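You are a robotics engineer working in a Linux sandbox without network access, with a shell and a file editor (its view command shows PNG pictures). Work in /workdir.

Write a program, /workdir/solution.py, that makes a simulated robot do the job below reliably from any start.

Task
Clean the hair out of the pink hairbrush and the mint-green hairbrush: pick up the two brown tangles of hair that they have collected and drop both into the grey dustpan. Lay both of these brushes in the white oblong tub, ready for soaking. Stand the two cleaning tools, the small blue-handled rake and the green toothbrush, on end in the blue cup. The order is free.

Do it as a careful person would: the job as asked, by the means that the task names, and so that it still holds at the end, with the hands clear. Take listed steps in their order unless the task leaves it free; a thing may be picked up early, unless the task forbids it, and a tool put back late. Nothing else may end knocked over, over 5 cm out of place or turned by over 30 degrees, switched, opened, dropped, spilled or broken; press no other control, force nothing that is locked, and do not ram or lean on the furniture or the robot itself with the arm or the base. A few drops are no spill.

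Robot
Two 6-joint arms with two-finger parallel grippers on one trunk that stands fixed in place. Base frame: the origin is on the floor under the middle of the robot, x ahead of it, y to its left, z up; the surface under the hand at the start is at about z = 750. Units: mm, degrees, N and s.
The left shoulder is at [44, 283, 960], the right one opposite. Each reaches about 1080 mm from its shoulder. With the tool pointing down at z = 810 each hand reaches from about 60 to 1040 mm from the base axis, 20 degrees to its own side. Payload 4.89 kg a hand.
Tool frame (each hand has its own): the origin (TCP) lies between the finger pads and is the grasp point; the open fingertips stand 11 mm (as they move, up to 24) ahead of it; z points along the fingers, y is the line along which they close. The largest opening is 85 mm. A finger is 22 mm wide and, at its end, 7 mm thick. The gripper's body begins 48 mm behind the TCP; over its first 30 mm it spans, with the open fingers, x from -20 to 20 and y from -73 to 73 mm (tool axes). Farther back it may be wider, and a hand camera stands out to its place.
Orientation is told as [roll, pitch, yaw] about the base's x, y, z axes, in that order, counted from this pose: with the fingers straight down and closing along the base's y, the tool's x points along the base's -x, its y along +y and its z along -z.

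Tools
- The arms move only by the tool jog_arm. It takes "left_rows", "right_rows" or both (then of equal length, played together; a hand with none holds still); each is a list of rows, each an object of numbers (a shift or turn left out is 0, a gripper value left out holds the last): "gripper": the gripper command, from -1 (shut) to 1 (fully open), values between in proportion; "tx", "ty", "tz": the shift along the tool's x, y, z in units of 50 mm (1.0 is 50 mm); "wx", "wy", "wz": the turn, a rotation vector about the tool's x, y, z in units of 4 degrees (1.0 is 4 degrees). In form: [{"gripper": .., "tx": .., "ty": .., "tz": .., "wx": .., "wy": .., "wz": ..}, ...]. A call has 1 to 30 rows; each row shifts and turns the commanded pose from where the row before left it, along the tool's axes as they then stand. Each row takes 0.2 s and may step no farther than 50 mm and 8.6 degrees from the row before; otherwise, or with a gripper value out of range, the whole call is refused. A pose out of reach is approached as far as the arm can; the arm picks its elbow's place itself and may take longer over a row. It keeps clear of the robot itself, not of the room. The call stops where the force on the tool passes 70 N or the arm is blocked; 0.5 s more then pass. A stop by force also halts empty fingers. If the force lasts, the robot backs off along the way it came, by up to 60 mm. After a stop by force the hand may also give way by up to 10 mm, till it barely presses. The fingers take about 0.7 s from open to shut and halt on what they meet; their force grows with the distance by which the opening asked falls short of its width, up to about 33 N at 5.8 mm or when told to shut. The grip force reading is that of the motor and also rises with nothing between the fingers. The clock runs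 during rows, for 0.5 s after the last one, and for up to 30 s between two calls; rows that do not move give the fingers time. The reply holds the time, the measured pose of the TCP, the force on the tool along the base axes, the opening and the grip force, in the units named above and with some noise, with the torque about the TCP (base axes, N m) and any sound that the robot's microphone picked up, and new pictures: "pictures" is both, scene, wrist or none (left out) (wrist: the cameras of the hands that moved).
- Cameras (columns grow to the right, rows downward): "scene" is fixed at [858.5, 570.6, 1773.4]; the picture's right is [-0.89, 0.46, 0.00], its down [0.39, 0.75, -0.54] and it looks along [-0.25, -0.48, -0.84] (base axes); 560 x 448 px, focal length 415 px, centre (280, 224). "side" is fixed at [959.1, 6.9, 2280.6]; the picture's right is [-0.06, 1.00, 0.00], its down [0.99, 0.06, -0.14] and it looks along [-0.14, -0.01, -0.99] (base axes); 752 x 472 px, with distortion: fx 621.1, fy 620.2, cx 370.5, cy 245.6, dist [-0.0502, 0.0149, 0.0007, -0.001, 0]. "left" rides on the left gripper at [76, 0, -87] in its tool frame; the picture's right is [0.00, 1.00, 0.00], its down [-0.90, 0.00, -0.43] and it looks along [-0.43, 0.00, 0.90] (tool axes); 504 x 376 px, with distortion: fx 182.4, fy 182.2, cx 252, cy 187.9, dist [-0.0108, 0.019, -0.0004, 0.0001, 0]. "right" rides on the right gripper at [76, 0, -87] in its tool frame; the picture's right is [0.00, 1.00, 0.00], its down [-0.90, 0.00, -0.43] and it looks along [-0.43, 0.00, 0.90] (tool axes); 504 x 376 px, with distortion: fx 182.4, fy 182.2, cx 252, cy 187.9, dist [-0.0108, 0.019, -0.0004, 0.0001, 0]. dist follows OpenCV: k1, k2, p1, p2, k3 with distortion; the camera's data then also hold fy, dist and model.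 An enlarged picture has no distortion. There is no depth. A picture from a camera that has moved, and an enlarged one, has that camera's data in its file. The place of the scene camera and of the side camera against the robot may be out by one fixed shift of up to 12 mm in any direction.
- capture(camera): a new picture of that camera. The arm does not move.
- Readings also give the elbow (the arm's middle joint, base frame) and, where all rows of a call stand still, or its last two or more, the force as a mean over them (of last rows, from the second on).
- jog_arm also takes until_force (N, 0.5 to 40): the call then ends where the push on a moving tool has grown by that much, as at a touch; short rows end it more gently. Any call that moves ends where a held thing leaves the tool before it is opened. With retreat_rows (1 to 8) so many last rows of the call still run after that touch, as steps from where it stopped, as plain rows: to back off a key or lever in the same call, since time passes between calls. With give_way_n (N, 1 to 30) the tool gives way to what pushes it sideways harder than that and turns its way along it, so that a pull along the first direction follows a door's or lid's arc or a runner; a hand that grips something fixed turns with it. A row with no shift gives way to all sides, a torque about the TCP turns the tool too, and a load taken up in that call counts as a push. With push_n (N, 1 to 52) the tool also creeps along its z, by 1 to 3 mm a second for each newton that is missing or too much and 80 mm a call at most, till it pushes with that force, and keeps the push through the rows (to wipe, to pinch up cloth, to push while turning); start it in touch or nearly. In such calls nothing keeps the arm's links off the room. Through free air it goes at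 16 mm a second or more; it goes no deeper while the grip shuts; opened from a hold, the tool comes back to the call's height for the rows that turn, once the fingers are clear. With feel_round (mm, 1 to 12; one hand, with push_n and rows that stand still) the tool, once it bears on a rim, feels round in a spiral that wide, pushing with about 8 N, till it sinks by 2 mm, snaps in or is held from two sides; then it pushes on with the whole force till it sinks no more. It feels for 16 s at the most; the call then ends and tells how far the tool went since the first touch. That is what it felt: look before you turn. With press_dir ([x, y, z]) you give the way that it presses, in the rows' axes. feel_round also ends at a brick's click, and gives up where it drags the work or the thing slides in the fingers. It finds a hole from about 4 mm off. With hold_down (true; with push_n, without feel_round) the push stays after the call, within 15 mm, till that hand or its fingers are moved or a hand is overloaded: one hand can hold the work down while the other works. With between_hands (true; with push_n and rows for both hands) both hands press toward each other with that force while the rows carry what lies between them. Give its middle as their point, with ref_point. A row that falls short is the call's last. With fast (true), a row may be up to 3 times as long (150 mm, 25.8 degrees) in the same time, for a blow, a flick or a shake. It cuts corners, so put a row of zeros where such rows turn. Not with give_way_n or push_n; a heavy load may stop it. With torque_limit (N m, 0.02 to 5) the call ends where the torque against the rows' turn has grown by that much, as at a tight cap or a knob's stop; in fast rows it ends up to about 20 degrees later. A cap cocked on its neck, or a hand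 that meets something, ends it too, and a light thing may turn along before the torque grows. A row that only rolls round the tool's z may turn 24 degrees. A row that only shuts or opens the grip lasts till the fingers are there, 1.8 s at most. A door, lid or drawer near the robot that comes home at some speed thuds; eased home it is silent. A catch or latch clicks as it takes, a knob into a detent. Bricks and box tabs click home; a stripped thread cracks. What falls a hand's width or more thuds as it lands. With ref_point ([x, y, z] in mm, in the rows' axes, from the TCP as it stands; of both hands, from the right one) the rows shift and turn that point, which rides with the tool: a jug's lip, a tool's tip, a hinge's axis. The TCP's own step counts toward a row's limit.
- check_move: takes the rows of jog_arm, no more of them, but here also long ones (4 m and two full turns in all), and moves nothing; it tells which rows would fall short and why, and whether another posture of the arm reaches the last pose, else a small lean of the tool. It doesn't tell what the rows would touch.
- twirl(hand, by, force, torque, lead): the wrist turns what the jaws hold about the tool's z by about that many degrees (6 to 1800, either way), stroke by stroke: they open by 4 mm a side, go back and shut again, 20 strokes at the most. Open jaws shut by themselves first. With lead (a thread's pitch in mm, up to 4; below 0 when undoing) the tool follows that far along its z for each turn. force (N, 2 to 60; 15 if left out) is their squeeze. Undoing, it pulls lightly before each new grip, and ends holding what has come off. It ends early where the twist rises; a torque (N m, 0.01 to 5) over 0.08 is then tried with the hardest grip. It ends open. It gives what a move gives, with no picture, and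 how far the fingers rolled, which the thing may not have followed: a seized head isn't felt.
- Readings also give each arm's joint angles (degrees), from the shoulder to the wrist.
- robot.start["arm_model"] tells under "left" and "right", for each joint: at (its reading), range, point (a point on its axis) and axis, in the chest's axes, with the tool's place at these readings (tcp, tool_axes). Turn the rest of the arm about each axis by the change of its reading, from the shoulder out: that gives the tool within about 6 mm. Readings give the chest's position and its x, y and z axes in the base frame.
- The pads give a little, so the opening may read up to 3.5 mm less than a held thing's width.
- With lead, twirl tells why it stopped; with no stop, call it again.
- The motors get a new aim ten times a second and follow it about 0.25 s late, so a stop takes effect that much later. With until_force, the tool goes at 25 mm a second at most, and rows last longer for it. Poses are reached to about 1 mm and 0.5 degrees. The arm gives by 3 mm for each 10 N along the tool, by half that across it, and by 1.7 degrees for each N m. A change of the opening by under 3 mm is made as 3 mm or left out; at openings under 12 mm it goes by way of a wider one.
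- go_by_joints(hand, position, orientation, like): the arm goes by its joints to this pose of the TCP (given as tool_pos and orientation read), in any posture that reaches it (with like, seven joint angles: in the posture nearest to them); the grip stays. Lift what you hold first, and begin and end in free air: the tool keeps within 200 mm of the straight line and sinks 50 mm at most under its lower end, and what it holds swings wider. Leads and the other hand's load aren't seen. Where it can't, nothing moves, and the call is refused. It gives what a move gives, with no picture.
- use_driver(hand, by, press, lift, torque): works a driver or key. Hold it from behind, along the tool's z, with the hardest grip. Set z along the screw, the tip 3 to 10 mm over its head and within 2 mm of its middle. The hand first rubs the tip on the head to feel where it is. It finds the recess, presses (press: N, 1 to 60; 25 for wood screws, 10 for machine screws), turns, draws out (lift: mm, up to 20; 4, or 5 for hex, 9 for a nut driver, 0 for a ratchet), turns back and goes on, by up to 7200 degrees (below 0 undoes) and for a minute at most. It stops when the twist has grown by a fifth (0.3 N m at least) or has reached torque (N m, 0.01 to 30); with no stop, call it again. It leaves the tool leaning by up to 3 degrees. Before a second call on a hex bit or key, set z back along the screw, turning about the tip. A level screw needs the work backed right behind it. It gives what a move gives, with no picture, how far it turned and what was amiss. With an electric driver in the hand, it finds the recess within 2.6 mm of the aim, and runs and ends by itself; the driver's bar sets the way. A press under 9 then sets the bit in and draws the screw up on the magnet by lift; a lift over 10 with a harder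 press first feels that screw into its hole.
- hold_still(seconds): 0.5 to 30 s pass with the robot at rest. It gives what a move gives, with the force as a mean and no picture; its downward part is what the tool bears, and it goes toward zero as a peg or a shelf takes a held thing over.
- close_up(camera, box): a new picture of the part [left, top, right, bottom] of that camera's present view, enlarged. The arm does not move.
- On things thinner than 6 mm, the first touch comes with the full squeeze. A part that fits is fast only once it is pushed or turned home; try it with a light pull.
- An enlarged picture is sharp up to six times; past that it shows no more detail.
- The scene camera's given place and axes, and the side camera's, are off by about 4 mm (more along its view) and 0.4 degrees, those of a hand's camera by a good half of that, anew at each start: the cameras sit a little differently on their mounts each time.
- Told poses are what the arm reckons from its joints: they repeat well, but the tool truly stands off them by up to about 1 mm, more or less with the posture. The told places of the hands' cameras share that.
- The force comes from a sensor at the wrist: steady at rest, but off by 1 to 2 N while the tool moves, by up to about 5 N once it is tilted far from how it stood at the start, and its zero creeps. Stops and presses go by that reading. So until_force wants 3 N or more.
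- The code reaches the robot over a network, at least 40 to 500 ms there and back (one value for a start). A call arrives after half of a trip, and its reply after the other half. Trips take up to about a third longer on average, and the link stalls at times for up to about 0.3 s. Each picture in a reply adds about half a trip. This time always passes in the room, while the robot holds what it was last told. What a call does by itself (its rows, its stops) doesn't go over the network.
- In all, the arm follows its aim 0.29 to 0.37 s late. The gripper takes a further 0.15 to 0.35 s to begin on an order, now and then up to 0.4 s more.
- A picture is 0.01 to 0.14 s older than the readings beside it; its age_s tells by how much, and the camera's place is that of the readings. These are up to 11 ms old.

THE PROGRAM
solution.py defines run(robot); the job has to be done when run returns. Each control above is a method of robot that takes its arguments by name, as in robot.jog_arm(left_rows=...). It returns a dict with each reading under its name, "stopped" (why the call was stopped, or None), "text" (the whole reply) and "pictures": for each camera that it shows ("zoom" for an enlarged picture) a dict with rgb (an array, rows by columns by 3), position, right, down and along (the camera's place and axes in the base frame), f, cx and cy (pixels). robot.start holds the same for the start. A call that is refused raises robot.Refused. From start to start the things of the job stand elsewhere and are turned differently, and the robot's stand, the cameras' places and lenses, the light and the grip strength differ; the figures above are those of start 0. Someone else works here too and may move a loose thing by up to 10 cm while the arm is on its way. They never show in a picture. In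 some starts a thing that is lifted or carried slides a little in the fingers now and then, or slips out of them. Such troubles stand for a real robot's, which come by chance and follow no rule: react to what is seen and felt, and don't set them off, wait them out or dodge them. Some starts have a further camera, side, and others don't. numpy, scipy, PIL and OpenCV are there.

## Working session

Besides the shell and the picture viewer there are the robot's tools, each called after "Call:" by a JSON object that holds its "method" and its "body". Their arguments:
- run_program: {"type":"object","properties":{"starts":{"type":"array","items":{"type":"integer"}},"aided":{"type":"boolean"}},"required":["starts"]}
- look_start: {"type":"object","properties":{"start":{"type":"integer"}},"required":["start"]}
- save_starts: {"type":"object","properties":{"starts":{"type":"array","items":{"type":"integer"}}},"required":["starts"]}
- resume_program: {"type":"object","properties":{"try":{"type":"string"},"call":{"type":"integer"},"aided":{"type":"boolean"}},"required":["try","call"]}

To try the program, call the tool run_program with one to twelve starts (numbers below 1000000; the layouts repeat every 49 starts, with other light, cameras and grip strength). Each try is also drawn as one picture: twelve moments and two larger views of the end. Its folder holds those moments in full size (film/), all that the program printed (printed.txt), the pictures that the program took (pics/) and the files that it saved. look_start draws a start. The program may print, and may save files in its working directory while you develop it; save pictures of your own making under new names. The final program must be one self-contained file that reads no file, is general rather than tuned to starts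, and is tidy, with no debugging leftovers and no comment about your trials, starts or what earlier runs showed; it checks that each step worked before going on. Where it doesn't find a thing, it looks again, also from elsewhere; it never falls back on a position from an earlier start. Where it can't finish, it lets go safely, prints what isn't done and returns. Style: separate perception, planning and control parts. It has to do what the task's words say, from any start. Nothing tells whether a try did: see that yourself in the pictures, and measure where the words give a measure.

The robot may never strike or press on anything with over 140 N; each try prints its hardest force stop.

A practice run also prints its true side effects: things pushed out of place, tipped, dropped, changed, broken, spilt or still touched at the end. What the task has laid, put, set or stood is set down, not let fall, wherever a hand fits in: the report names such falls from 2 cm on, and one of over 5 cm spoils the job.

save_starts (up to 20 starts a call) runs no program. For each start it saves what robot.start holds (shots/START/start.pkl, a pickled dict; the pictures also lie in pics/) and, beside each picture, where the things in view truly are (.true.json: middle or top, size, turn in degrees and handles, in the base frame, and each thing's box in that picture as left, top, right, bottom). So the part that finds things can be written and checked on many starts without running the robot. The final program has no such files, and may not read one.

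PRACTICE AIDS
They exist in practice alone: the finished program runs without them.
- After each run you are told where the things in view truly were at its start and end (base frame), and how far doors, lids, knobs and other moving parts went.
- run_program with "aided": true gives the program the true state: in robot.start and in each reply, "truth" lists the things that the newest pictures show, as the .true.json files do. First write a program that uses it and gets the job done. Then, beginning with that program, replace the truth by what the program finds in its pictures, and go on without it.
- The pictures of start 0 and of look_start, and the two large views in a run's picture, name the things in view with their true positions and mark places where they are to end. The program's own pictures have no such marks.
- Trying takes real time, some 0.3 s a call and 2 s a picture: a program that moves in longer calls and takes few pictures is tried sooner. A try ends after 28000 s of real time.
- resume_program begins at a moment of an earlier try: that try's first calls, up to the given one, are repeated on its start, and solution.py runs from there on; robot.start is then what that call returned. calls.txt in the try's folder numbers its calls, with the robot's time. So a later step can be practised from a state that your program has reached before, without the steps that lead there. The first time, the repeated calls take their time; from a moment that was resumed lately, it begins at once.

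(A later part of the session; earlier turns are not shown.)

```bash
                checked = totals[batch] + self._crowding(hand, ways[batch], opening, boxes, load)
                if checked.min() < (best.cost if best else np.inf):
                    best = Way(hand, *ways[batch[np.argmin(checked)], :3], checked.min())
        return best

    # ---- free moves

    def path(self, hand, start, end, opening, load=None, without=()):
        """Tool poses from one free pose to another, as low as the things between allow; or None."""
        arm, boxes = self.arms[hand], self.obstacles(hand, without)
        ends = arm.state_of(np.array([start, end]))
        ends[:, 5] = ends[:, 5].clip(*(arm.ranges[6] * 0.999))
        spare = self.clearance(hand, arm.posture(ends), opening, boxes, load) - 2
        inward = np.pad(unit(arm.base[:2] - ends[:, :2]), ((0, 0), (0, 4)))
        detours = lattice(range(0, 361, 30), (0, 40, 120, 240))
        for lift, draw in sorted(detours.tolist(), key=lambda detour: detour[0] + 1.5 * detour[1]):
            vias = ends + draw * inward * (np.linalg.norm(ends[:, :3] - arm.base, axis=1, keepdims=True) > 650)
            vias[:, 2] = np.maximum(vias[:, 2], ends[:, 2].min() + lift)
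            states = np.vstack([self._line(a, b) for a, b in zip([ends[0], *vias], [*vias, ends[1]])] + [ends[1:]])
            posture = arm.posture(states, least_bend=5.0)
            wanted = np.minimum(spare[0] + 0.1 * gap(posture.tool, start), spare[1] + 0.1 * gap(posture.tool, end))
            if (np.isfinite(posture.strain).all()
                    and np.all(self.clearance(hand, posture, opening, boxes, load) > np.minimum(wanted, 22))):
                return posture.tool
        return None

    @staticmethod
    def _line(a, b):
        count = int(np.ceil(max(np.linalg.norm(b[:3] - a[:3]) / 15, np.linalg.norm(b[3:] - a[3:]) / 4)))
        return np.linspace(a, b, count, endpoint=False)

    def viewpoint(self, point, hands=HANDS, distance=210.0):
        """A way whose poses are all one from which the hand's camera sees the point well."""
        options = []
        for hand in hands:
            tilt, extra = lattice(range(0, 51, 10), (0, 70, 140)).T
            tools = turn("z", self.arms[hand].bearing(point)) @ turn("y", -tilt) @ DOWN
            tools = moved(tools, point - (distance + extra)[:, None] * tools[:, :3, 2] - 40 * tools[:, :3, 0])
            options.append(self._best([hand], approach(tools, 0, 0), 0.5 * tilt + 0.1 * extra, 85, ()))
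        return cheapest(options)

    # ---- tangles

    def pinch(self, tangle, deeper, hands=HANDS, like=None):
        """The way to pinch a tangle just above what it rests on."""
        spin, pitch, roll = lattice(range(0, 360, 15), range(-30, 31, 10), (0, -6, 6)).T
        orientations = turn("z", spin) @ turn("y", pitch) @ turn("x", roll) @ DOWN
        costs = 0.5 * np.abs(pitch) + 1.5 * np.abs(roll) + unlike(orientations, like)
        height = {None: TABLE + 1.2, TUB: TABLE + TUB_FLOOR + 1.2, DUSTPAN: TABLE + PAN_FLOOR + 1.2}.get(tangle.support)
        opening = TANGLE_OPENING
        if tangle.support in BRUSHES:
            brush = self.scene.poses[tangle.support]
            height = brush[2, 3] + BRISTLE_HEIGHT + (6 if tangle.support == MINT and not deeper else -0.5)
            costs = costs + 15 * np.abs(orientations[:, :3, 1] @ brush[:3, 0]) * (tangle.support == PINK)
            opening = 0
        tools = tips_at(orientations, np.r_[tangle.point[:2], height - deeper], opening)
        return self._best(hands, approach(tools, 40, 55), costs, TANGLE_OPENING,
                          (TANGLE, tangle.support) if tangle.support in BRUSHES else (TANGLE,))

    def drop(self, hand, like=None):
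        """The way to let a tangle go just above a free part of the dustpan's floor."""
        points = carry(self.scene.poses[DUSTPAN], lattice([45], (-45, 0, 45), [PAN_FLOOR + 20]))
        taken = sum(100 * ramp(np.linalg.norm(points - tangle.point, axis=1), 90, 20) for tangle in self.scene.tangles)
        which, spin, pitch = lattice(range(3), range(0, 360, 15), (0, -15, 15)).T
        which = which.astype(int)
        tools = tips_at(turn("z", spin) @ turn("y", pitch) @ DOWN, points[which], TANGLE_OPENING)
        costs = (taken + np.array([0, 20, 0]))[which] + 0.5 * np.abs(pitch) + unlike(tools, like)
        return self._best([hand], approach(tools, 70, 70), costs, TANGLE_OPENING, (TANGLE,))

    # ---- brushes and tools

    def goal(self, name):
        return self._tub_goal(name) if name in BRUSHES else self._cup_goal(name)

    def _tub_goal(self, name):
        """Poses along either side of the tub, rolled so that the hand leans away from the wall."""
        side, offset, roll, yaw = lattice((-1, 1), (33, 37, 27), (10, 15, 20, 26), (0, 180)).T
        axis = ROD[name].height
        poses = (self.scene.poses[TUB] @ flat(0, side * offset, 0 * side, TUB_FLOOR + axis + 2 + 0.4 * roll)
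                 @ turn("x", side * roll) @ turn("z", yaw) @ shift(0, 0, -axis))
        return Goal(TUB, poses, 0.3 * roll + 0.8 * np.abs(offset - 33), 95, 50)

    def _cup_goal(self, name):
        """Upright poses on the cup's floor, on the side that a tool already there leaves free."""
        foot = spot(self.scene.poses[CUP], 0, 0, CUP_FLOOR + 3)
        for other in self.scene.standing.values():
            if other is not None:
                foot = foot + 13 * unit(other[:3, 0] * (1, 1, 0)) + 8 * UP
        heading, lean = lattice(range(0, 360, 10), (0, 6, -6)).T
        poses = (shift(foot) @ turn("z", heading) @ turn("y", 90 - lean)
                 @ shift(-ROD[name].half_length, 0, -ROD[name].height))
        return Goal(CUP, poses, np.abs(lean), 135 if self.scene.standing else 115, 80)

    @staticmethod
    def table_goal(pose):
        return Goal(None, moved(pose, 2 * UP)[None], np.zeros(1), 40, 55)

    def release(self, name, hand, held, goal, like=None):
        """The way to bring a rod, held at this pose in the tool frame, to one of the goal's poses."""
        tools = goal.poses @ inverse(held)
        ways = approach(tools, goal.rise, goal.back)
        without = (name, TANGLE, CUP) if goal.vessel == CUP else (name, TANGLE)
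        return self._best([hand], ways, goal.costs + unlike(tools, like), release_opening(name), without,
                          carry(held, skin(name)))

    def _grasps(self, name, pose, hand, for_cup, like=None):
        """All the ways to grasp a lying rod with this hand, cheapest first."""
        grasps, costs = rod_grasps(name, for_cup)
        ways = approach(pose @ grasps, 25, 80)
        costs = costs + self._strain(hand, ways) + unlike(ways[:, 2], like)
        usable = np.isfinite(costs)
        if usable.any():
            costs[usable] += self._crowding(hand, ways[usable], grasp_opening(name), self.obstacles(hand, (name, TANGLE)))
        return [Way(hand, *ways[i], costs[i]) for i in np.argsort(costs) if np.isfinite(costs[i])]

    def _transfer(self, name, pose, grasps, goal):
        """The first of the grasps from which the rod can be brought to the goal, or None."""
        for grasp in grasps[:8]:
            release = self.release(name, grasp.hand, inverse(grasp.touch) @ pose, goal)
            if release:
                return grasp._replace(cost=grasp.cost + release.cost)
        return None

    def grasp(self, name, goal, hands=HANDS, like=None, pose=None):
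        """The way to grasp a rod so that the same hand can bring it to the goal, or None."""
        pose = self.scene.poses[name] if pose is None else pose
        return cheapest(self._transfer(name, pose, self._grasps(name, pose, hand, goal.vessel == CUP, like), goal)
                        for hand in hands)

    def free_places(self, name):
        """Level poses for a rod on the open counter, with a cost for the nearness of other things."""
        poses = flat(*lattice(range(300, 951, 40), range(-280, 401, 40), range(0, 360, 30)).T)
        points = carry(poses, lattice(np.linspace(-1, 1, 9) * ROD[name].half_length, [0], [10]))
        boxes = [box for other, pose in self.scene.poses.items() if other != name
                 for box in boxes_at(pose, BOXES[other] + FOOTPRINTS.get(other, []))]
        boxes += [box for (x, y, _), _ in self.scene.tangles for box in boxes_at(flat(x, y), [(-20, 20, -20, 20, 20)])]
        room = distance_to(boxes, points, enough=110.0)
        seam = np.abs((spot(poses, ROD[name].grip, 0, 0) - self.scene.counter[:3, 3]) @ self.scene.counter[:3, 0])
        usable = self.scene.on_counter(points, 60).all(axis=1) & (room > 45) & (seam > 30)
        return poses[usable], 20 * ramp(room[usable], 110, 45)

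    def relay(self, name, goal):
        """A place to lay a rod that can't go to its goal in one grasp, and from which it can; or None."""
        pose = self.scene.poses[name]
        grasps = {hand: self._grasps(name, pose, hand, False) for hand in HANDS}
        places, costs = self.free_places(name)
        costs = costs + gap(places, pose) / 60 + twist(places, pose) / 30
        first, last = np.full((2, len(places)), np.inf)
        regrasps, regrasp_costs = rod_grasps(name, goal.vessel == CUP)
        for hand in HANDS:
            for grasp in grasps[hand][:2]:
                ways = approach(places @ inverse(pose) @ grasp.touch, 40, 55)
                first = np.minimum(first, grasp.cost + self._strain(hand, ways))
            for regrasp in regrasps[np.argsort(regrasp_costs)[:3]]:
                onward = self._strain(hand, approach(goal.poses @ regrasp, goal.rise, goal.back)).min()
                last = np.minimum(last, onward + self._strain(hand, approach(places @ regrasp, 25, 80)))
        costs = costs + first + last
        for index in np.argsort(costs)[:min(120, np.isfinite(costs).sum())]:
            stop = self.table_goal(places[index])
            if (any(self._transfer(name, pose, grasps[hand][:2], stop) for hand in HANDS)
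                    and self.grasp(name, goal, pose=places[index])):
                return stop
        return None

    def drag(self, name, hands=HANDS, like=None):
        """The way to press shut fingertips on a rod that is out of reach, and the pull that draws it nearer."""
        pose = self.scene.poses[name]
        tops = [(-50, 0, 18), (-65, 0, 18), (-82, 0, 18), (60, 0, 28), (85, 0, 28)] if name in BRUSHES else [(10, 0, 10)]
        points = carry(pose, tops)
        options = []
        for hand in hands:
            bearing = self.arms[hand].bearing(pose[:3, 3])
            which, tilt, spin = lattice(range(len(tops)), range(0, 56, 5), (0, -90, 90, -160, 160)).T
            orientations = turn("z", bearing) @ turn("y", -tilt) @ turn("z", spin) @ DOWN
            lowest = -np.clip(orientations[:, 2, :2] / 0.25, -1, 1) * (11, 7)
            tips = np.einsum("nij,nj->ni", orientations[:, :3, :3], np.c_[lowest, np.full(len(lowest), fingertip(0))])
            tools = moved(orientations, points[which.astype(int)] - tips)
            costs = 3 * which + 0.4 * tilt + unlike(tools, like)
            for pull, pull_cost in self._pulls(name, hand)[:3]:
                ways = np.concatenate([approach(tools, 20, 85), moved(tools, pull)[:, None]], axis=1)
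                way = self._best([hand], ways, costs + pull_cost, 0, (name,))
                if way:
                    options.append((way, pull))
        return min(options, key=lambda option: option[0].cost, default=(None, None))

    def _pulls(self, name, hand):
        """Level pulls toward the robot along which a rod meets nothing, cheapest first."""
        pose = self.scene.poses[name]
        heading, length = lattice(range(120, 241, 15), (130, 100, 70, 45)).T
        pulls = turn("z", heading)[:, :3, 0] * length[:, None]
        swept = np.concatenate([carry(pose, skin(name)) + share * pulls[:, None] for share in (0.3, 0.65, 1)], axis=1)
        room = distance_to(self.obstacles(hand, (name, TANGLE)), swept)
        gain = pulls @ unit(self.arms[hand].base - pose[:3, 3])
        costs = 25 * ramp(room, 40, 5) - 0.2 * gain
        return [(pulls[i], costs[i]) for i in np.argsort(costs) if room[i] > 5]


def other_hand(hand):
    return HANDS[hand == "left"]


def cheapest(ways):
    return min((way for way in ways if way), key=lambda way: way.cost, default=None)


def unlike(tools, like):
    """A cost that makes a second plan keep to the tool's orientation of the first."""
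    return 0.0 if like is None else np.minimum(twist(tools, like), 40)

E
cat > d_control.py <<'E'

# =============================================================================
# Control
# =============================================================================

class Setback(Exception):
    """A step didn't work; the scene has to be looked at again."""


class Hands:
    """The robot's calls, in terms of poses."""

    def __init__(self, robot):
        self.robot = robot
        self.reading = robot.start

    def tool(self, hand):
        pose = shift(self.reading[hand + "_tool_pos"])
        pose[:3, :3] = Rotation.from_euler("xyz", self.reading[hand + "_orientation"], degrees=True).as_matrix()
        return pose @ DOWN

    def opening(self, hand):
        return self.reading[hand + "_gripper_width"]

    def _jog(self, hand, rows, **options):
        for first in range(0, len(rows), 30):
            self.reading = self.robot.jog_arm(**{hand + "_rows": rows[first:first + 30]}, **options)
            if self.reading["stopped"]:
                break
        return self.reading["stopped"]

    def follow(self, hand, poses, step=46.0, opening=None, **options):
        """Move through the poses in even rows of at most `step` mm; return why it stopped, if it did."""
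        poses = np.concatenate([self.tool(hand)[None], poses])
        effort = np.maximum(gap(poses[1:], poses[:-1]) / step, twist(poses[1:], poses[:-1]) / 8.0)
        effort = np.r_[0, np.cumsum(effort + 1e-6)]
        marks = np.linspace(0, effort[-1], int(np.ceil(effort[-1])) + 1)
        points = np.column_stack([np.interp(marks, effort, column) for column in poses[:, :3, 3].T])
        turns = Slerp(effort, Rotation.from_matrix(poses[:, :3, :3]))(marks)
        shifts = turns[:-1].inv().apply(np.diff(points, axis=0)) / 50
        spins = (turns[:-1].inv() * turns[1:]).as_rotvec(degrees=True) / 4
        rows = [dict(zip(("tx", "ty", "tz", "wx", "wy", "wz"), row)) for row in np.hstack([shifts, spins]).tolist()]
        if opening is not None:
            rows[0]["gripper"] = self._command(opening)
        return self._jog(hand, rows, **options)

    def set_opening(self, hand, opening):
        self._jog(hand, [{"gripper": self._command(opening)}])
        return self.opening(hand)

    @staticmethod
    def _command(opening):
        return float(np.clip(opening / 42.5 - 1, -1, 1))

    def look(self, hand, box=None):
        """The view of a hand's camera: all of it, or a part enlarged."""
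        if box is None:
            picture = self.robot.capture(camera=hand)["pictures"][hand]
        else:
            picture = self.robot.close_up(camera=hand, box=[int(side) for side in box])["pictures"]["zoom"]
        return View(picture, self.tool(hand), self.opening(hand))

    def look_past_fingers(self, hand):
        rows, columns = self.robot.start["pictures"][hand]["rgb"].shape[:2]
        return self.look(hand, (0.22 * columns, 0, 0.78 * columns, 0.56 * rows))

    def look_closely(self, hand, view, point, radius):
        """An enlargement of the part of the hand's present view round a point."""
        size = np.array(view.rays.shape[1::-1])
        half = np.clip(radius * view.focal[0] / ((point - view.position) @ view.axes[2]) / size[1], 0.085, 0.4) * size
        middle = np.clip(view.project(point), half, size - half)
        return self.look(hand, (*(middle - half), *(middle + half)))


class Job:
    """The steps of the job, each with its checks."""

    ROUNDS = 10

    def __init__(self, robot):
        self.hands = Hands(robot)
        self.scene = Scene()
        self.planner = Planner(robot.start, self.scene)
        self.failures = Counter()
        self.troubles = (Setback, robot.Refused)
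        self.load = None

    def run(self):
        """Work through what a survey shows to be undone, until one shows nothing; return what is left."""
        for _ in range(self.ROUNDS):
            self.attempt("survey", self.survey)
            steps = [name for name in self.undone() if self.failures[name] < 6]
            if not steps:
                break
            for name in steps:
                if not self.attempt(name, self.clear_hair if name == TANGLE else lambda: self.put_away(name)):
                    break
        for hand in HANDS:
            self.attempt("parking", lambda: self.park(hand))
        return self.undone()

    def undone(self):
        scene = self.scene
        hair = [TANGLE] if scene.loose_tangles() or len(scene.tangles) < 2 else []
        return hair + [name for name in RODS if not scene.is_home(name)]

    def attempt(self, name, step):
        try:
            step()
            return True
        except self.troubles as trouble:
            print(f"{name}: {trouble}")
            self.failures[name] += 1
            self.let_go_safely()
            return False

    # ---- moving

    def travel(self, hand, pose, opening=None, without=()):
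        """Go through free air, with whatever the hand holds."""
        load = carry(self.load.pose, skin(self.load.name)) if self.holds_rod(hand) else None
        width = max(self.hands.opening(hand), opening or 0)
        path = self.planner.path(hand, self.hands.tool(hand), pose, width, load, without)
        if path is None:
            raise Setback("no free path")
        self.move(hand, path, opening=opening)
        if gap(self.hands.tool(hand), pose) > 15:
            raise Setback("the arm fell short")

    def move(self, hand, poses, **options):
        stopped = self.hands.follow(hand, poses, **options)
        if stopped:
            raise Setback(stopped)

    def feel(self, hand, pose, step=3.0):
        """Move slowly to a pose, stopping at a touch; return by how much the hand stays short of it."""
        self.hands.follow(hand, [pose], step=step, until_force=4.0)
        return gap(self.hands.tool(hand), pose)

    def park(self, hand):
        if gap(self.hands.tool(hand), PARKED[hand]) > 20:
            self.travel(hand, PARKED[hand], 85)

    def go_to_look(self, way, opening=None):
        self.park(other_hand(way.hand))
        self.travel(way.hand, way.look, opening)
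        return self.hands.look(way.hand)

    def home_in(self, what, plan, update, opening=None):
        """Go to a way's first pose, look and plan again, until the plan holds still."""
        way = plan(None)
        for _ in range(4):
            if way is None:
                raise Setback(f"no way to {what}")
            update(way.hand, self.go_to_look(way, opening))
            last, way = way, plan(way)
            if way and gap(way.look, last.look) < 25 and twist(way.look, last.look) < 25:
                return way
        raise Setback(f"the way to {what} keeps changing")

    def descend(self, way, opening=None):
        """From a way's first pose down to its last; return by how much the hand stays short."""
        if opening is not None:
            self.hands.set_opening(way.hand, opening)
        self.move(way.hand, [way.look, way.above], step=25)
        return self.feel(way.hand, way.touch)

    def withdraw(self, way):
        self.move(way.hand, [way.above, way.look], step=20)

    # ---- looking

    def survey(self):
        views = []
        for hand in sorted(HANDS, key=lambda each: self.hands.tool(each)[2, 3]):
            for pose in sorted(SURVEY_POSES[hand], key=lambda each: gap(each, self.hands.tool(hand))):
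                self.travel(hand, pose, 85)
                views.append(self.hands.look_past_fingers(hand))
        self.scene.survey(views)

    def refind(self, name, view):
        if not self.scene.find([view], name, near=self.scene.poses[name]):
            raise Setback(f"the {name} is no longer where it was")

    def need(self, *names):
        for name in names:
            if name not in self.scene.poses:
                raise Setback(f"the {name} was not found")

    # ---- hair

    def clear_hair(self):
        self.need(DUSTPAN)
        if not self.scene.loose_tangles():
            raise Setback("a tangle was not found")
        for _ in range(8):
            if not self.scene.loose_tangles():
                return
            tangle = self.scene.loose_tangles()[0]
            if tangle.support in BRUSHES and not self.planner.pinch(tangle, 0):
                self.draw_nearer(tangle.support)
            else:
                self.drop_in_dustpan(self.pinch(tangle))

    def pinch(self, tangle):
        def update(hand, view):
            nonlocal tangle
            if tangle.support in BRUSHES:
                self.refind(tangle.support, view)
            seen = self.scene.find_tangles([view], near=tangle.point)
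            if not seen:
                raise Setback("the tangle is no longer where it was")
            tangle = min(seen, key=lambda each: np.linalg.norm(each.point - tangle.point))

        def plan(last):
            deeper = 1.0 * min(self.failures[TANGLE], 3)
            if last:
                return self.planner.pinch(tangle, deeper, [last.hand], last.touch)
            return self.planner.pinch(tangle, deeper, [hand for hand in HANDS if self.planner.drop(hand)])

        way = self.home_in("pinch the tangle", plan, update, 85)
        if self.descend(way, TANGLE_OPENING) > 8:
            raise Setback("something is in the fingers' way")
        width = self.hands.set_opening(way.hand, 0)
        if width > 6:
            self.hands.set_opening(way.hand, TANGLE_OPENING)
            raise Setback("the fingers met more than hair")
        self.load = Load(way.hand, TANGLE, None)
        self.withdraw(way)
        self.scene.tangles = [each for each in self.scene.tangles if each is not tangle]
        if self.scene.find_tangles([self.hands.look(way.hand)], near=tangle.point, radius=35):
            raise Setback("the tangle stayed behind")
        return way.hand

    def drop_in_dustpan(self, hand):
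        way = self.home_in("reach the dustpan", lambda last: self.planner.drop(hand, last and last.touch),
                           lambda _, view: self.refind(DUSTPAN, view))
        self.move(hand, [way.look, way.above, way.touch], step=25)
        self.hands.set_opening(hand, TANGLE_OPENING)
        self.load = None
        self.withdraw(way)
        before = len(self.scene.tangles)
        self.scene.find_tangles([self.hands.look(hand)], near=way.touch[:3, 3], radius=60)
        if len(self.scene.tangles) <= before:
            raise Setback("the tangle is not seen in the dustpan")

    # ---- brushes and tools

    def put_away(self, name):
        self.need(name, TUB if name in BRUSHES else CUP)
        for _ in range(5):
            if self.scene.is_home(name):
                return
            goal = self.planner.goal(name)
            if not self.planner.grasp(name, goal):
                goal = self.planner.relay(name, goal)
            if goal:
                self.pick_up(name, goal)
                self.put_down(goal)
            else:
                self.draw_nearer(name)
        raise Setback("it doesn't get to its place")

    def draw_nearer(self, name):
        pull = None

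        def plan(last):
            nonlocal pull
            way, pull = self.planner.drag(name, [last.hand], last.touch) if last else self.planner.drag(name)
            return way

        way = self.home_in(f"reach the {name}", plan, lambda _, view: self.refind(name, view), 85)
        before = self.scene.poses[name]
        self.descend(way._replace(touch=moved(way.touch, -6 * UP)), 0)
        tool = self.hands.tool(way.hand)
        self.hands.follow(way.hand, [moved(tool, pull)], step=8, push_n=6, press_dir=(-tool[2, :3]).tolist())
        self.move(way.hand, [moved(way.above, pull), moved(way.look, pull)], step=20)
        self.hands.set_opening(way.hand, 85)
        view = self.hands.look(way.hand)
        self.scene.poses[name] = moved(before, pull / 2)
        self.refind(name, view)
        self.scene.tangles = [tangle for tangle in self.scene.tangles if tangle.support != name]
        self.scene.find_tangles([view], near=self.scene.poses[name][:3, 3])
        if gap(self.scene.poses[name], before) < 15:
            raise Setback(f"the {name} didn't come along")

    def pick_up(self, name, goal):
        def plan(last):
            return self.planner.grasp(name, goal, [last.hand], last.touch) if last else self.planner.grasp(name, goal)

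        def update(hand, view):
            self.refind(name, view)
            if name == RAKE:
                self.refind(name, self.hands.look_closely(hand, view, spot(self.scene.poses[name], -21, 0, 6), 95))

        way = self.home_in(f"grasp the {name}", plan, update, 85)
        if self.descend(way, grasp_opening(name)) > 6:
            raise Setback("something is in the fingers' way")
        self.hands.set_opening(way.hand, 0)
        self.load = Load(way.hand, name, inverse(self.hands.tool(way.hand)) @ self.scene.poses.pop(name))
        self.check_grip()
        self.withdraw(way)
        self.check_grip()

    def holds_rod(self, hand):
        return self.load is not None and self.load.hand == hand and self.load.name != TANGLE

    def check_grip(self):
        if self.hands.opening(self.load.hand) < 2.5:
            raise Setback("it is not in the fingers")

    def put_down(self, goal):
        hand, name, _ = self.load

        def update(_, view):
            nonlocal goal
            self.check_grip()
            fit_in_hand(view, name, self.hands.tool(hand), self.load.pose)
            if goal.vessel:
                self.refind(goal.vessel, view)
                goal = self.planner.goal(name)

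        way = self.home_in(f"put the {name} down",
                           lambda last: self.planner.release(name, hand, self.load.pose, goal, last and last.touch),
                           update)
        if self.descend(way) > 14:
            raise Setback("it touched too early")
        self.check_grip()
        laid = self.hands.tool(hand) @ self.load.pose
        self.hands.set_opening(hand, release_opening(name))
        self.load = None
        if goal.vessel == CUP:
            self.leave_cup(name, way)
        else:
            self.scene.poses[name] = flat(*laid[:2, 3], yaw_of(laid))
            self.withdraw(way)
            self.hands.set_opening(hand, 85)
            self.refind(name, self.hands.look(hand))

    def leave_cup(self, name, way):
        """Back out from beside a tool that now stands in the cup, and see how it leans."""
        self.scene.standing[name] = None
        back = self.hands.tool(way.hand) @ shift(0, 0, -110)
        self.move(way.hand, [back], step=15)
        rim = spot(self.scene.poses[CUP], 0, 0, CUP_HEIGHT)
        viewpoint = self.planner.viewpoint(rim, [way.hand])
        if viewpoint is None:
            raise Setback("no way to look into the cup")
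        view = self.hands.look_closely(way.hand, self.go_to_look(viewpoint, 85), rim, 110)
        self.refind(CUP, view)
        self.scene.standing[name] = standing_pose(view, name, self.scene.poses[CUP])
        if self.scene.standing[name] is None:
            raise Setback("it is not seen in the cup")

    def let_go_safely(self):
        """After a setback: lift the hands off the work and lay down what one of them still holds."""
        try:
            for hand in HANDS:
                tool = self.hands.tool(hand)
                if tool[2, 3] < TABLE + 110:
                    self.hands.follow(hand, approach(tool, 50, 50)[1::-1], step=20)
            if self.load and self.holds_rod(self.load.hand):
                self.check_grip()
                places, costs = self.planner.free_places(self.load.name)
                costs = costs + gap(places, self.hands.tool(self.load.hand)) / 30
                self.put_down(Goal(None, moved(places, 2 * UP), costs, 40, 55))
        except self.troubles as trouble:
            print(f"letting go: {trouble}")
        self.load = None


Load = namedtuple("Load", "hand name pose")


def run(robot):
    undone = Job(robot).run()
    print("Not done: " + ", ".join(undone) if undone else "The job is done.")
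E
sed -i 's/from collections import namedtuple/from collections import Counter, namedtuple/; s/import Rotation$/import Rotation, Slerp/' a_head.py
cd ../dev
cat > tail.py <<'E'


# ---------------- development harness ----------------
import pickle, time, sys, traceback
_N={PINK:PINK,MINT:MINT,RAKE:'brush-cleaning rake',TOOTHBRUSH:'old toothbrush',TUB:'soaking tub',DUSTPAN:'dustpan',CUP:'plastic cup'}
_L=[];_S=[];_T={};_J=[None];_t0=time.time()
def _log(*a):
    j=_J[0]; _L.append('%6.1f %4.0f '%(j.hands.reading['t'] if j else 0,time.time()-_t0)+' '.join(str(x) for x in a))
_print=print
def print(*a): _log('PRINT',*a); _print(str(a[0])[:160])
def _stack(): return '/'.join(f.name for f in traceback.extract_stack() if f.name in('survey','pinch','drop_in_dustpan','draw_nearer','pick_up','put_down','leave_cup','let_go_safely','home_in','park','feel','withdraw','descend','search','inspect'))
def _short(t): return (t.get('centre',t.get('top')),t.get('yaw'),t.get('tilt'))
class _Spy:
    def __init__(s,r): s._r=r; s.start=r.start; s.Refused=r.Refused; s.n=0
    def __getattr__(s,name):
        def call(**kw):
            r=getattr(s._r,name)(**kw); s.n+=1; j=_J[0]
            if name in('capture','close_up'):
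                p=dict(list(r['pictures'].values())[0]);h=kw['camera']
                p.update(cam=h,truth=r.get('truth'),tag=_stack(),call=s.n,load=tuple(j.load) if j.load else None,poses=dict(j.scene.poses),counter=j.scene.counter)
                if h in HANDS: p.update(tool=j.hands.tool(h),opening=j.hands.opening(h))
                p['rgb']=None; _S.append(p)
                _log('#%d'%s.n,name,h,p['tag'],'shot',len(_S)-1)
                for t in r.get('truth') or []:
                    o=_T.get(t['name'])
                    if 'top' in t and o: t=dict(t,centre=t['top'][:2]+[787.])
                    if o and np.abs(np.subtract(_short(o)[0],_short(t)[0]))[:2 if 'tub' in t['name'] else 3].max()>2: _log('      TRUTH',t['name'],_short(t))
                    _T[t['name']]=t
            else:
                h='left' if 'left_rows' in kw else 'right'; rows=kw.get(h+'_rows',[])
                _log('#%d'%s.n,name[:3],h[0],len(rows),_stack(),r[h+'_tool_pos'],[round(x) for x in r[h+'_orientation']],'w',r[h+'_gripper_width'],'F',r[h+'_wrist_force'],r['stopped'] or '',*[(k,v) for k,v in r.items() if 'sound' in k or 'heard' in k or 'micro' in k])
            return r
        return call
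def _err(name,pose):
    t=_T.get(_N[name])
    if not t: return ''
    c=_short(t)[0]; d=inverse(flat(c[0],c[1],0 if name==CUP else t['yaw']+180*(name==TOOTHBRUSH)))@pose; per={TUB:180,CUP:1e-9}.get(name,360)
    return 'err %.1f %.1f %.1f'%(d[0,3],d[1,3],(yaw_of(d)+per/2)%per-per/2)
_locate=locate
def locate(views,name,*a,**k):
    pose,score=_locate(views,name,*a,**k); _log('      locate',name,pose[:3,3].round(),round(yaw_of(pose)),'score %.2f'%score,_err(name,pose)); return pose,score
_fih=fit_in_hand
def fit_in_hand(view,name,tool,held,*a):
    pose,score=_fih(view,name,tool,held,*a); d=inverse(held)@pose; t=_T.get(_N[name])
    e='' if not t else ('true mid in assumed frame',(spot(inverse(tool@held),t['centre'])-[0,0,t['size'][2]/2]).round(1),'in fitted',(spot(inverse(tool@pose),t['centre'])-[0,0,t['size'][2]/2]).round(1))
    _log('      inhand',name,d[:3,3].round(1),'pitch %.1f'%np.degrees(np.arctan2(d[0,2],d[0,0])),'score %.2f'%score,*e); return pose,score
_ft=Scene.find_tangles
def _ft2(s,*a,**k):
    f=_ft(s,*a,**k); _log('      tangles',[(t.point.round().tolist(),*t[1:]) for t in f],'true',[_T[n]['centre'] for n in _T if 'tangle' in n]); return f
Scene.find_tangles=_ft2
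_ji=Job.__init__
def _ji2(s,r): _ji(s,r); _J[0]=s
Job.__init__=_ji2
_run=run
def run(robot):
    try: _run(_Spy(robot))
    except BaseException: _log(traceback.format_exc()); raise
    finally:
        open('log.txt','w').write('\n'.join(_L)+'\n'); pickle.dump(_S,open('shots.pkl','wb'))
E
cat > build.sh <<'E'
#!/bin/bash
cd /workdir; cat src/[a-z]_*.py > solution.py
for f in "$@"; do cat dev/$f.py >> solution.py; done
python3 -c "import ast;ast.parse(open('solution.py').read())"; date
E
chmod +x build.sh
cat > t_plan.py <<'E'
from common import *
import time,sys
m=src()
def scene_of(s):
    st,tr=load(s); sc=m.Scene()
    for n,k in NAMES.items():
        c=tr[k].get('centre',tr[k].get('top')); sc.poses[n]=m.flat(c[0],c[1],tr[k]['yaw']+180*(n=='toothbrush'))
    sc.counter,score=m.locate_counter([m.View(st['pictures'][c]) for c in('left','right','side')])
    sc.tangles=[m.Tangle(np.array(tr['round hair tangle']['centre']),m.PINK),m.Tangle(np.array(tr['long hair tangle']['centre']),m.MINT)]
    return st,sc
def d(w): return 'None' if w is None else '%s t%d c%d'%(w.hand[0],np.degrees(np.arccos(-w.touch[2,2].clip(-1,1))).round(),w.cost)
if __name__=='__main__':
  for s in map(int,sys.argv[1:]) if sys.argv[1:] else range(35):
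    st,sc=scene_of(s); P=m.Planner(st,sc); o=[]; t0=time.time()
    for t in sc.tangles:
        w=P.pinch(t,0); o.append('T '+d(w)+('' if w else ' drag '+d(P.drag(t.support)[0])))
    sc.tangles=[]
    for n in m.RODS:
        g=P.goal(n); w=P.grasp(n,g); x=n[:4]+' '
        if not w:
            r=P.relay(n,g)
            if r: x+='relay '+d(P.grasp(n,r))+' '; sc.poses[n]=m.moved(r.poses[0],-2*m.UP); w=P.grasp(n,g)
            else: x+='DRAG '+d(P.drag(n)[0])+' '
        if w:
            held=m.inverse(w.touch)@sc.poses[n]; rel=P.release(n,w.hand,held,g); x+=d(w)+'>'+d(rel)[2:]
            del sc.poses[n]
            if P.path(w.hand,w.look,rel.look,20,m.carry(held,m.skin(n))) is None: x+=' NOPATH'
            if n in m.BRUSHES: q=rel.touch@held; sc.poses[n]=m.flat(*q[:2,3],m.yaw_of(q))
            else: sc.standing[n]=None
        else: del sc.poses[n]
        o.append(x)
    print(s,int(sc.counter[0,3]),int(m.yaw_of(sc.counter)),' | '.join(o),'%.0fs'%(time.time()-t0),flush=True)
E
python3 t_plan.py
```

```text
0 738 1 T r t0 c1 | T l t0 c4 | mint l t0 c18>t20 c17 | pink relay r t0 c0 l t0 c19>t20 c17 | rake r t28 c40>t62 c7 | toot r t28 c23>t62 c5 1s
1 746 0 T None drag r t5 c6 | T l t0 c3 | mint l t0 c19>t20 c17 | pink DRAG r t5 c6  | rake relay l t0 c1 r t28 c19>t62 c3 | toot r t28 c16>t62 c2 1s
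2 596 0 T r t0 c1 | T l t0 c0 | mint l t0 c18>t20 c16 | pink r t0 c18>t20 c18 | rake relay r t0 c3 r t28 c18>t62 c4 | toot r t28 c16>t62 c4 1s
3 744 0 T None drag None | T None drag l t15 c-12 | mint DRAG l t15 c-12  | pink DRAG None  | rake relay l t0 c2 r t28 c20>t62 c3 | toot r t28 c16>t62 c2 0s
4 540 0 T r t0 c4 | T l t0 c0 | mint l t0 c19>t20 c16 | pink l t0 c25>t20 c16 | rake DRAG None  | toot relay r t20 c21 l t28 c18>t62 c5 1s
5 544 1 T r t0 c4 | T l t0 c0 | mint l t0 c20>t20 c18 | pink r t0 c21>t20 c17 | rake r t28 c28>t62 c3 | toot l t35 c15>t55 c0 0s
6 742 0 T r t0 c3 | T l t10 c5 | mint l t0 c24>t20 c16 | pink l t0 c29>t20 c17 | rake r t28 c29>t62 c3 | toot relay l t0 c0 r t28 c28>t62 c3 0s
7 742 0 T r t0 c4 | T l t10 c8 | mint l t0 c19>t20 c17 | pink relay r t0 c3 l t0 c19>t20 c18 | rake relay l t0 c3 r t28 c30>t62 c11 | toot r t28 c26>t62 c9 1s
8 796 0 T None drag r t5 c-18 | T None drag None | mint DRAG None  | pink relay r t20 c16 l t0 c20>t20 c18 | rake r t28 c29>t62 c3 | toot r t28 c19>t62 c2 1s
9 744 0 T r t0 c0 | T None drag l t20 c7 | mint DRAG l t20 c7  | pink l t10 c34>t22 c16 | rake relay r t0 c4 r t28 c19>t62 c3 | toot r t28 c36>t62 c2 0s
10 646 0 T r t0 c1 | T r t20 c15 | mint r t10 c44>t20 c10 | pink r t0 c19>t20 c19 | rake r t28 c20>t62 c4 | toot relay r t0 c3 r t28 c15>t62 c3 1s
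11 590 0 T None drag r t0 c-24 | T l t0 c0 | mint l t0 c19>t20 c18 | pink r t0 c21>t15 c21 | rake l t45 c37>t51 c17 | toot r t28 c17>t62 c3 1s
12 644 0 T l t0 c1 | T l t0 c0 | mint l t10 c22>t22 c16 | pink l t0 c19>t20 c16 | rake l t28 c20>t62 c5 | toot relay r t30 c28 l t28 c17>t62 c3 0s
13 744 0 T l t0 c3 | T l t20 c16 | mint DRAG l t5 c-6  | pink l t22 c55>t25 c20 | rake r t28 c20>t62 c3 | toot relay l t0 c1 r t28 c16>t62 c3 0s
14 794 0 T r t10 c13 | T l t0 c1 | mint l t0 c21>t20 c18 | pink DRAG r t20 c6  | rake relay l t0 c3 r t28 c21>t62 c3 | toot r t28 c21>t62 c3 0s
15 792 0 T r t0 c1 | T l t20 c18 | mint l t10 c37>t20 c10 | pink relay r t10 c10 l t0 c23>t20 c17 | rake r t28 c31>t62 c13 | toot relay l t0 c4 r t28 c27>t62 c10 1s
16 640 0 T r t0 c0 | T l t0 c1 | mint l t0 c19>t20 c18 | pink r t0 c17>t20 c17 | rake relay r t30 c38 r t28 c19>t62 c4 | toot r t28 c15>t62 c3 1s
17 592 0 T l t20 c30 | T l t0 c0 | mint r t0 c18>t20 c17 | pink DRAG l t25 c26  | rake relay l t30 c13 l t28 c25>t62 c7 | toot r t28 c19>t62 c3 1s
18 794 0 T r t0 c1 | T l t0 c0 | mint l t0 c16>t20 c16 | pink relay r t0 c3 l t0 c19>t20 c19 | rake DRAG l t0 c-23  | toot DRAG r t0 c-24  1s
19 742 0 T r t0 c2 | T l t0 c0 | mint l t0 c17>t20 c17 | pink relay r t0 c2 l t0 c22>t15 c22 | rake r t35 c30>t55 c9 | toot r t28 c32>t62 c18 1s
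20 540 0 T r t0 c4 | T l t0 c0 | mint l t10 c31>t20 c11 | pink r t0 c25>t20 c21 | rake r t28 c18>t62 c4 | toot DRAG None  0s
21 594 0 T l t0 c6 | T l t0 c2 | mint l t10 c34>t20 c9 | pink relay r t0 c6 l t0 c17>t20 c16 | rake relay l t20 c11 r t28 c19>t62 c4 | toot r t28 c18>t62 c3 1s
22 598 1 T r t0 c4 | T r t0 c4 | mint l t10 c34>t20 c11 | pink l t0 c20>t20 c18 | rake r t28 c26>t62 c3 | toot r t28 c25>t62 c2 0s
23 748 0 T l t0 c2 | T l t0 c0 | mint l t0 c20>t20 c17 | pink l t10 c25>t22 c18 | rake relay l t0 c8 r t45 c40>t51 c15 | toot relay r t0 c3 r t45 c34>t51 c14 1s
24 694 0 T l t0 c2 | T l t20 c17 | mint l t10 c24>t22 c17 | pink l t0 c18>t20 c17 | rake r t28 c22>t62 c4 | toot r t28 c18>t62 c3 1s
25 746 0 T r t0 c4 | T l t10 c12 | mint l t0 c22>t20 c17 | pink relay r t0 c9 l t0 c22>t20 c18 | rake l t28 c20>t62 c4 | toot r t28 c16>t62 c3 1s
26 794 0 T r t10 c13 | T l t10 c5 | mint l t10 c33>t22 c18 | pink DRAG r t10 c-2  | rake relay r t10 c4 l t28 c24>t62 c6 | toot l t28 c32>t62 c6 1s
27 698 0 T r t0 c10 | T l t0 c0 | mint l t0 c20>t20 c18 | pink relay r t0 c3 l t0 c20>t20 c19 | rake r t28 c20>t62 c3 | toot r t28 c21>t62 c3 1s
28 596 0 T r t0 c3 | T l t0 c0 | mint l t10 c25>t22 c16 | pink r t0 c20>t20 c18 | rake relay r t30 c26 l t28 c19>t62 c6 | toot r t28 c17>t62 c3 1s
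29 650 1 T l t0 c3 | T r t10 c14 | mint l t11 c39>t23 c14 | pink l t20 c43>t28 c22 | rake r t28 c23>t62 c5 | toot r t28 c18>t62 c4 0s
30 546 0 T r t0 c2 | T r t0 c1 | mint l t0 c18>t20 c18 | pink r t0 c28>t15 c25 | rake l t28 c18>t62 c3 | toot l t28 c16>t62 c2 0s
31 650 1 T r t0 c2 | T None drag r t25 c12 | mint DRAG r t30 c12  | pink l t0 c21>t20 c18 | rake relay r t0 c3 r t28 c16>t62 c4 | toot r t28 c17>t62 c3 0s
32 738 0 T r t10 c10 | T l t0 c0 | mint l t10 c24>t22 c16 | pink l t11 c35>t22 c13 | rake relay r t0 c1 r t28 c22>t62 c4 | toot relay l t0 c2 r t28 c20>t62 c3 1s
33 698 0 T None drag r t10 c6 | T l t0 c0 | mint l t0 c18>t20 c17 | pink DRAG r t10 c0  | rake l t28 c22>t62 c7 | toot l t28 c17>t62 c6 0s
34 698 0 T r t0 c1 | T l t10 c5 | mint l t20 c39>t28 c22 | pink l t0 c20>t20 c19 | rake r t28 c24>t62 c3 | toot r t28 c17>t62 c2 0s
```

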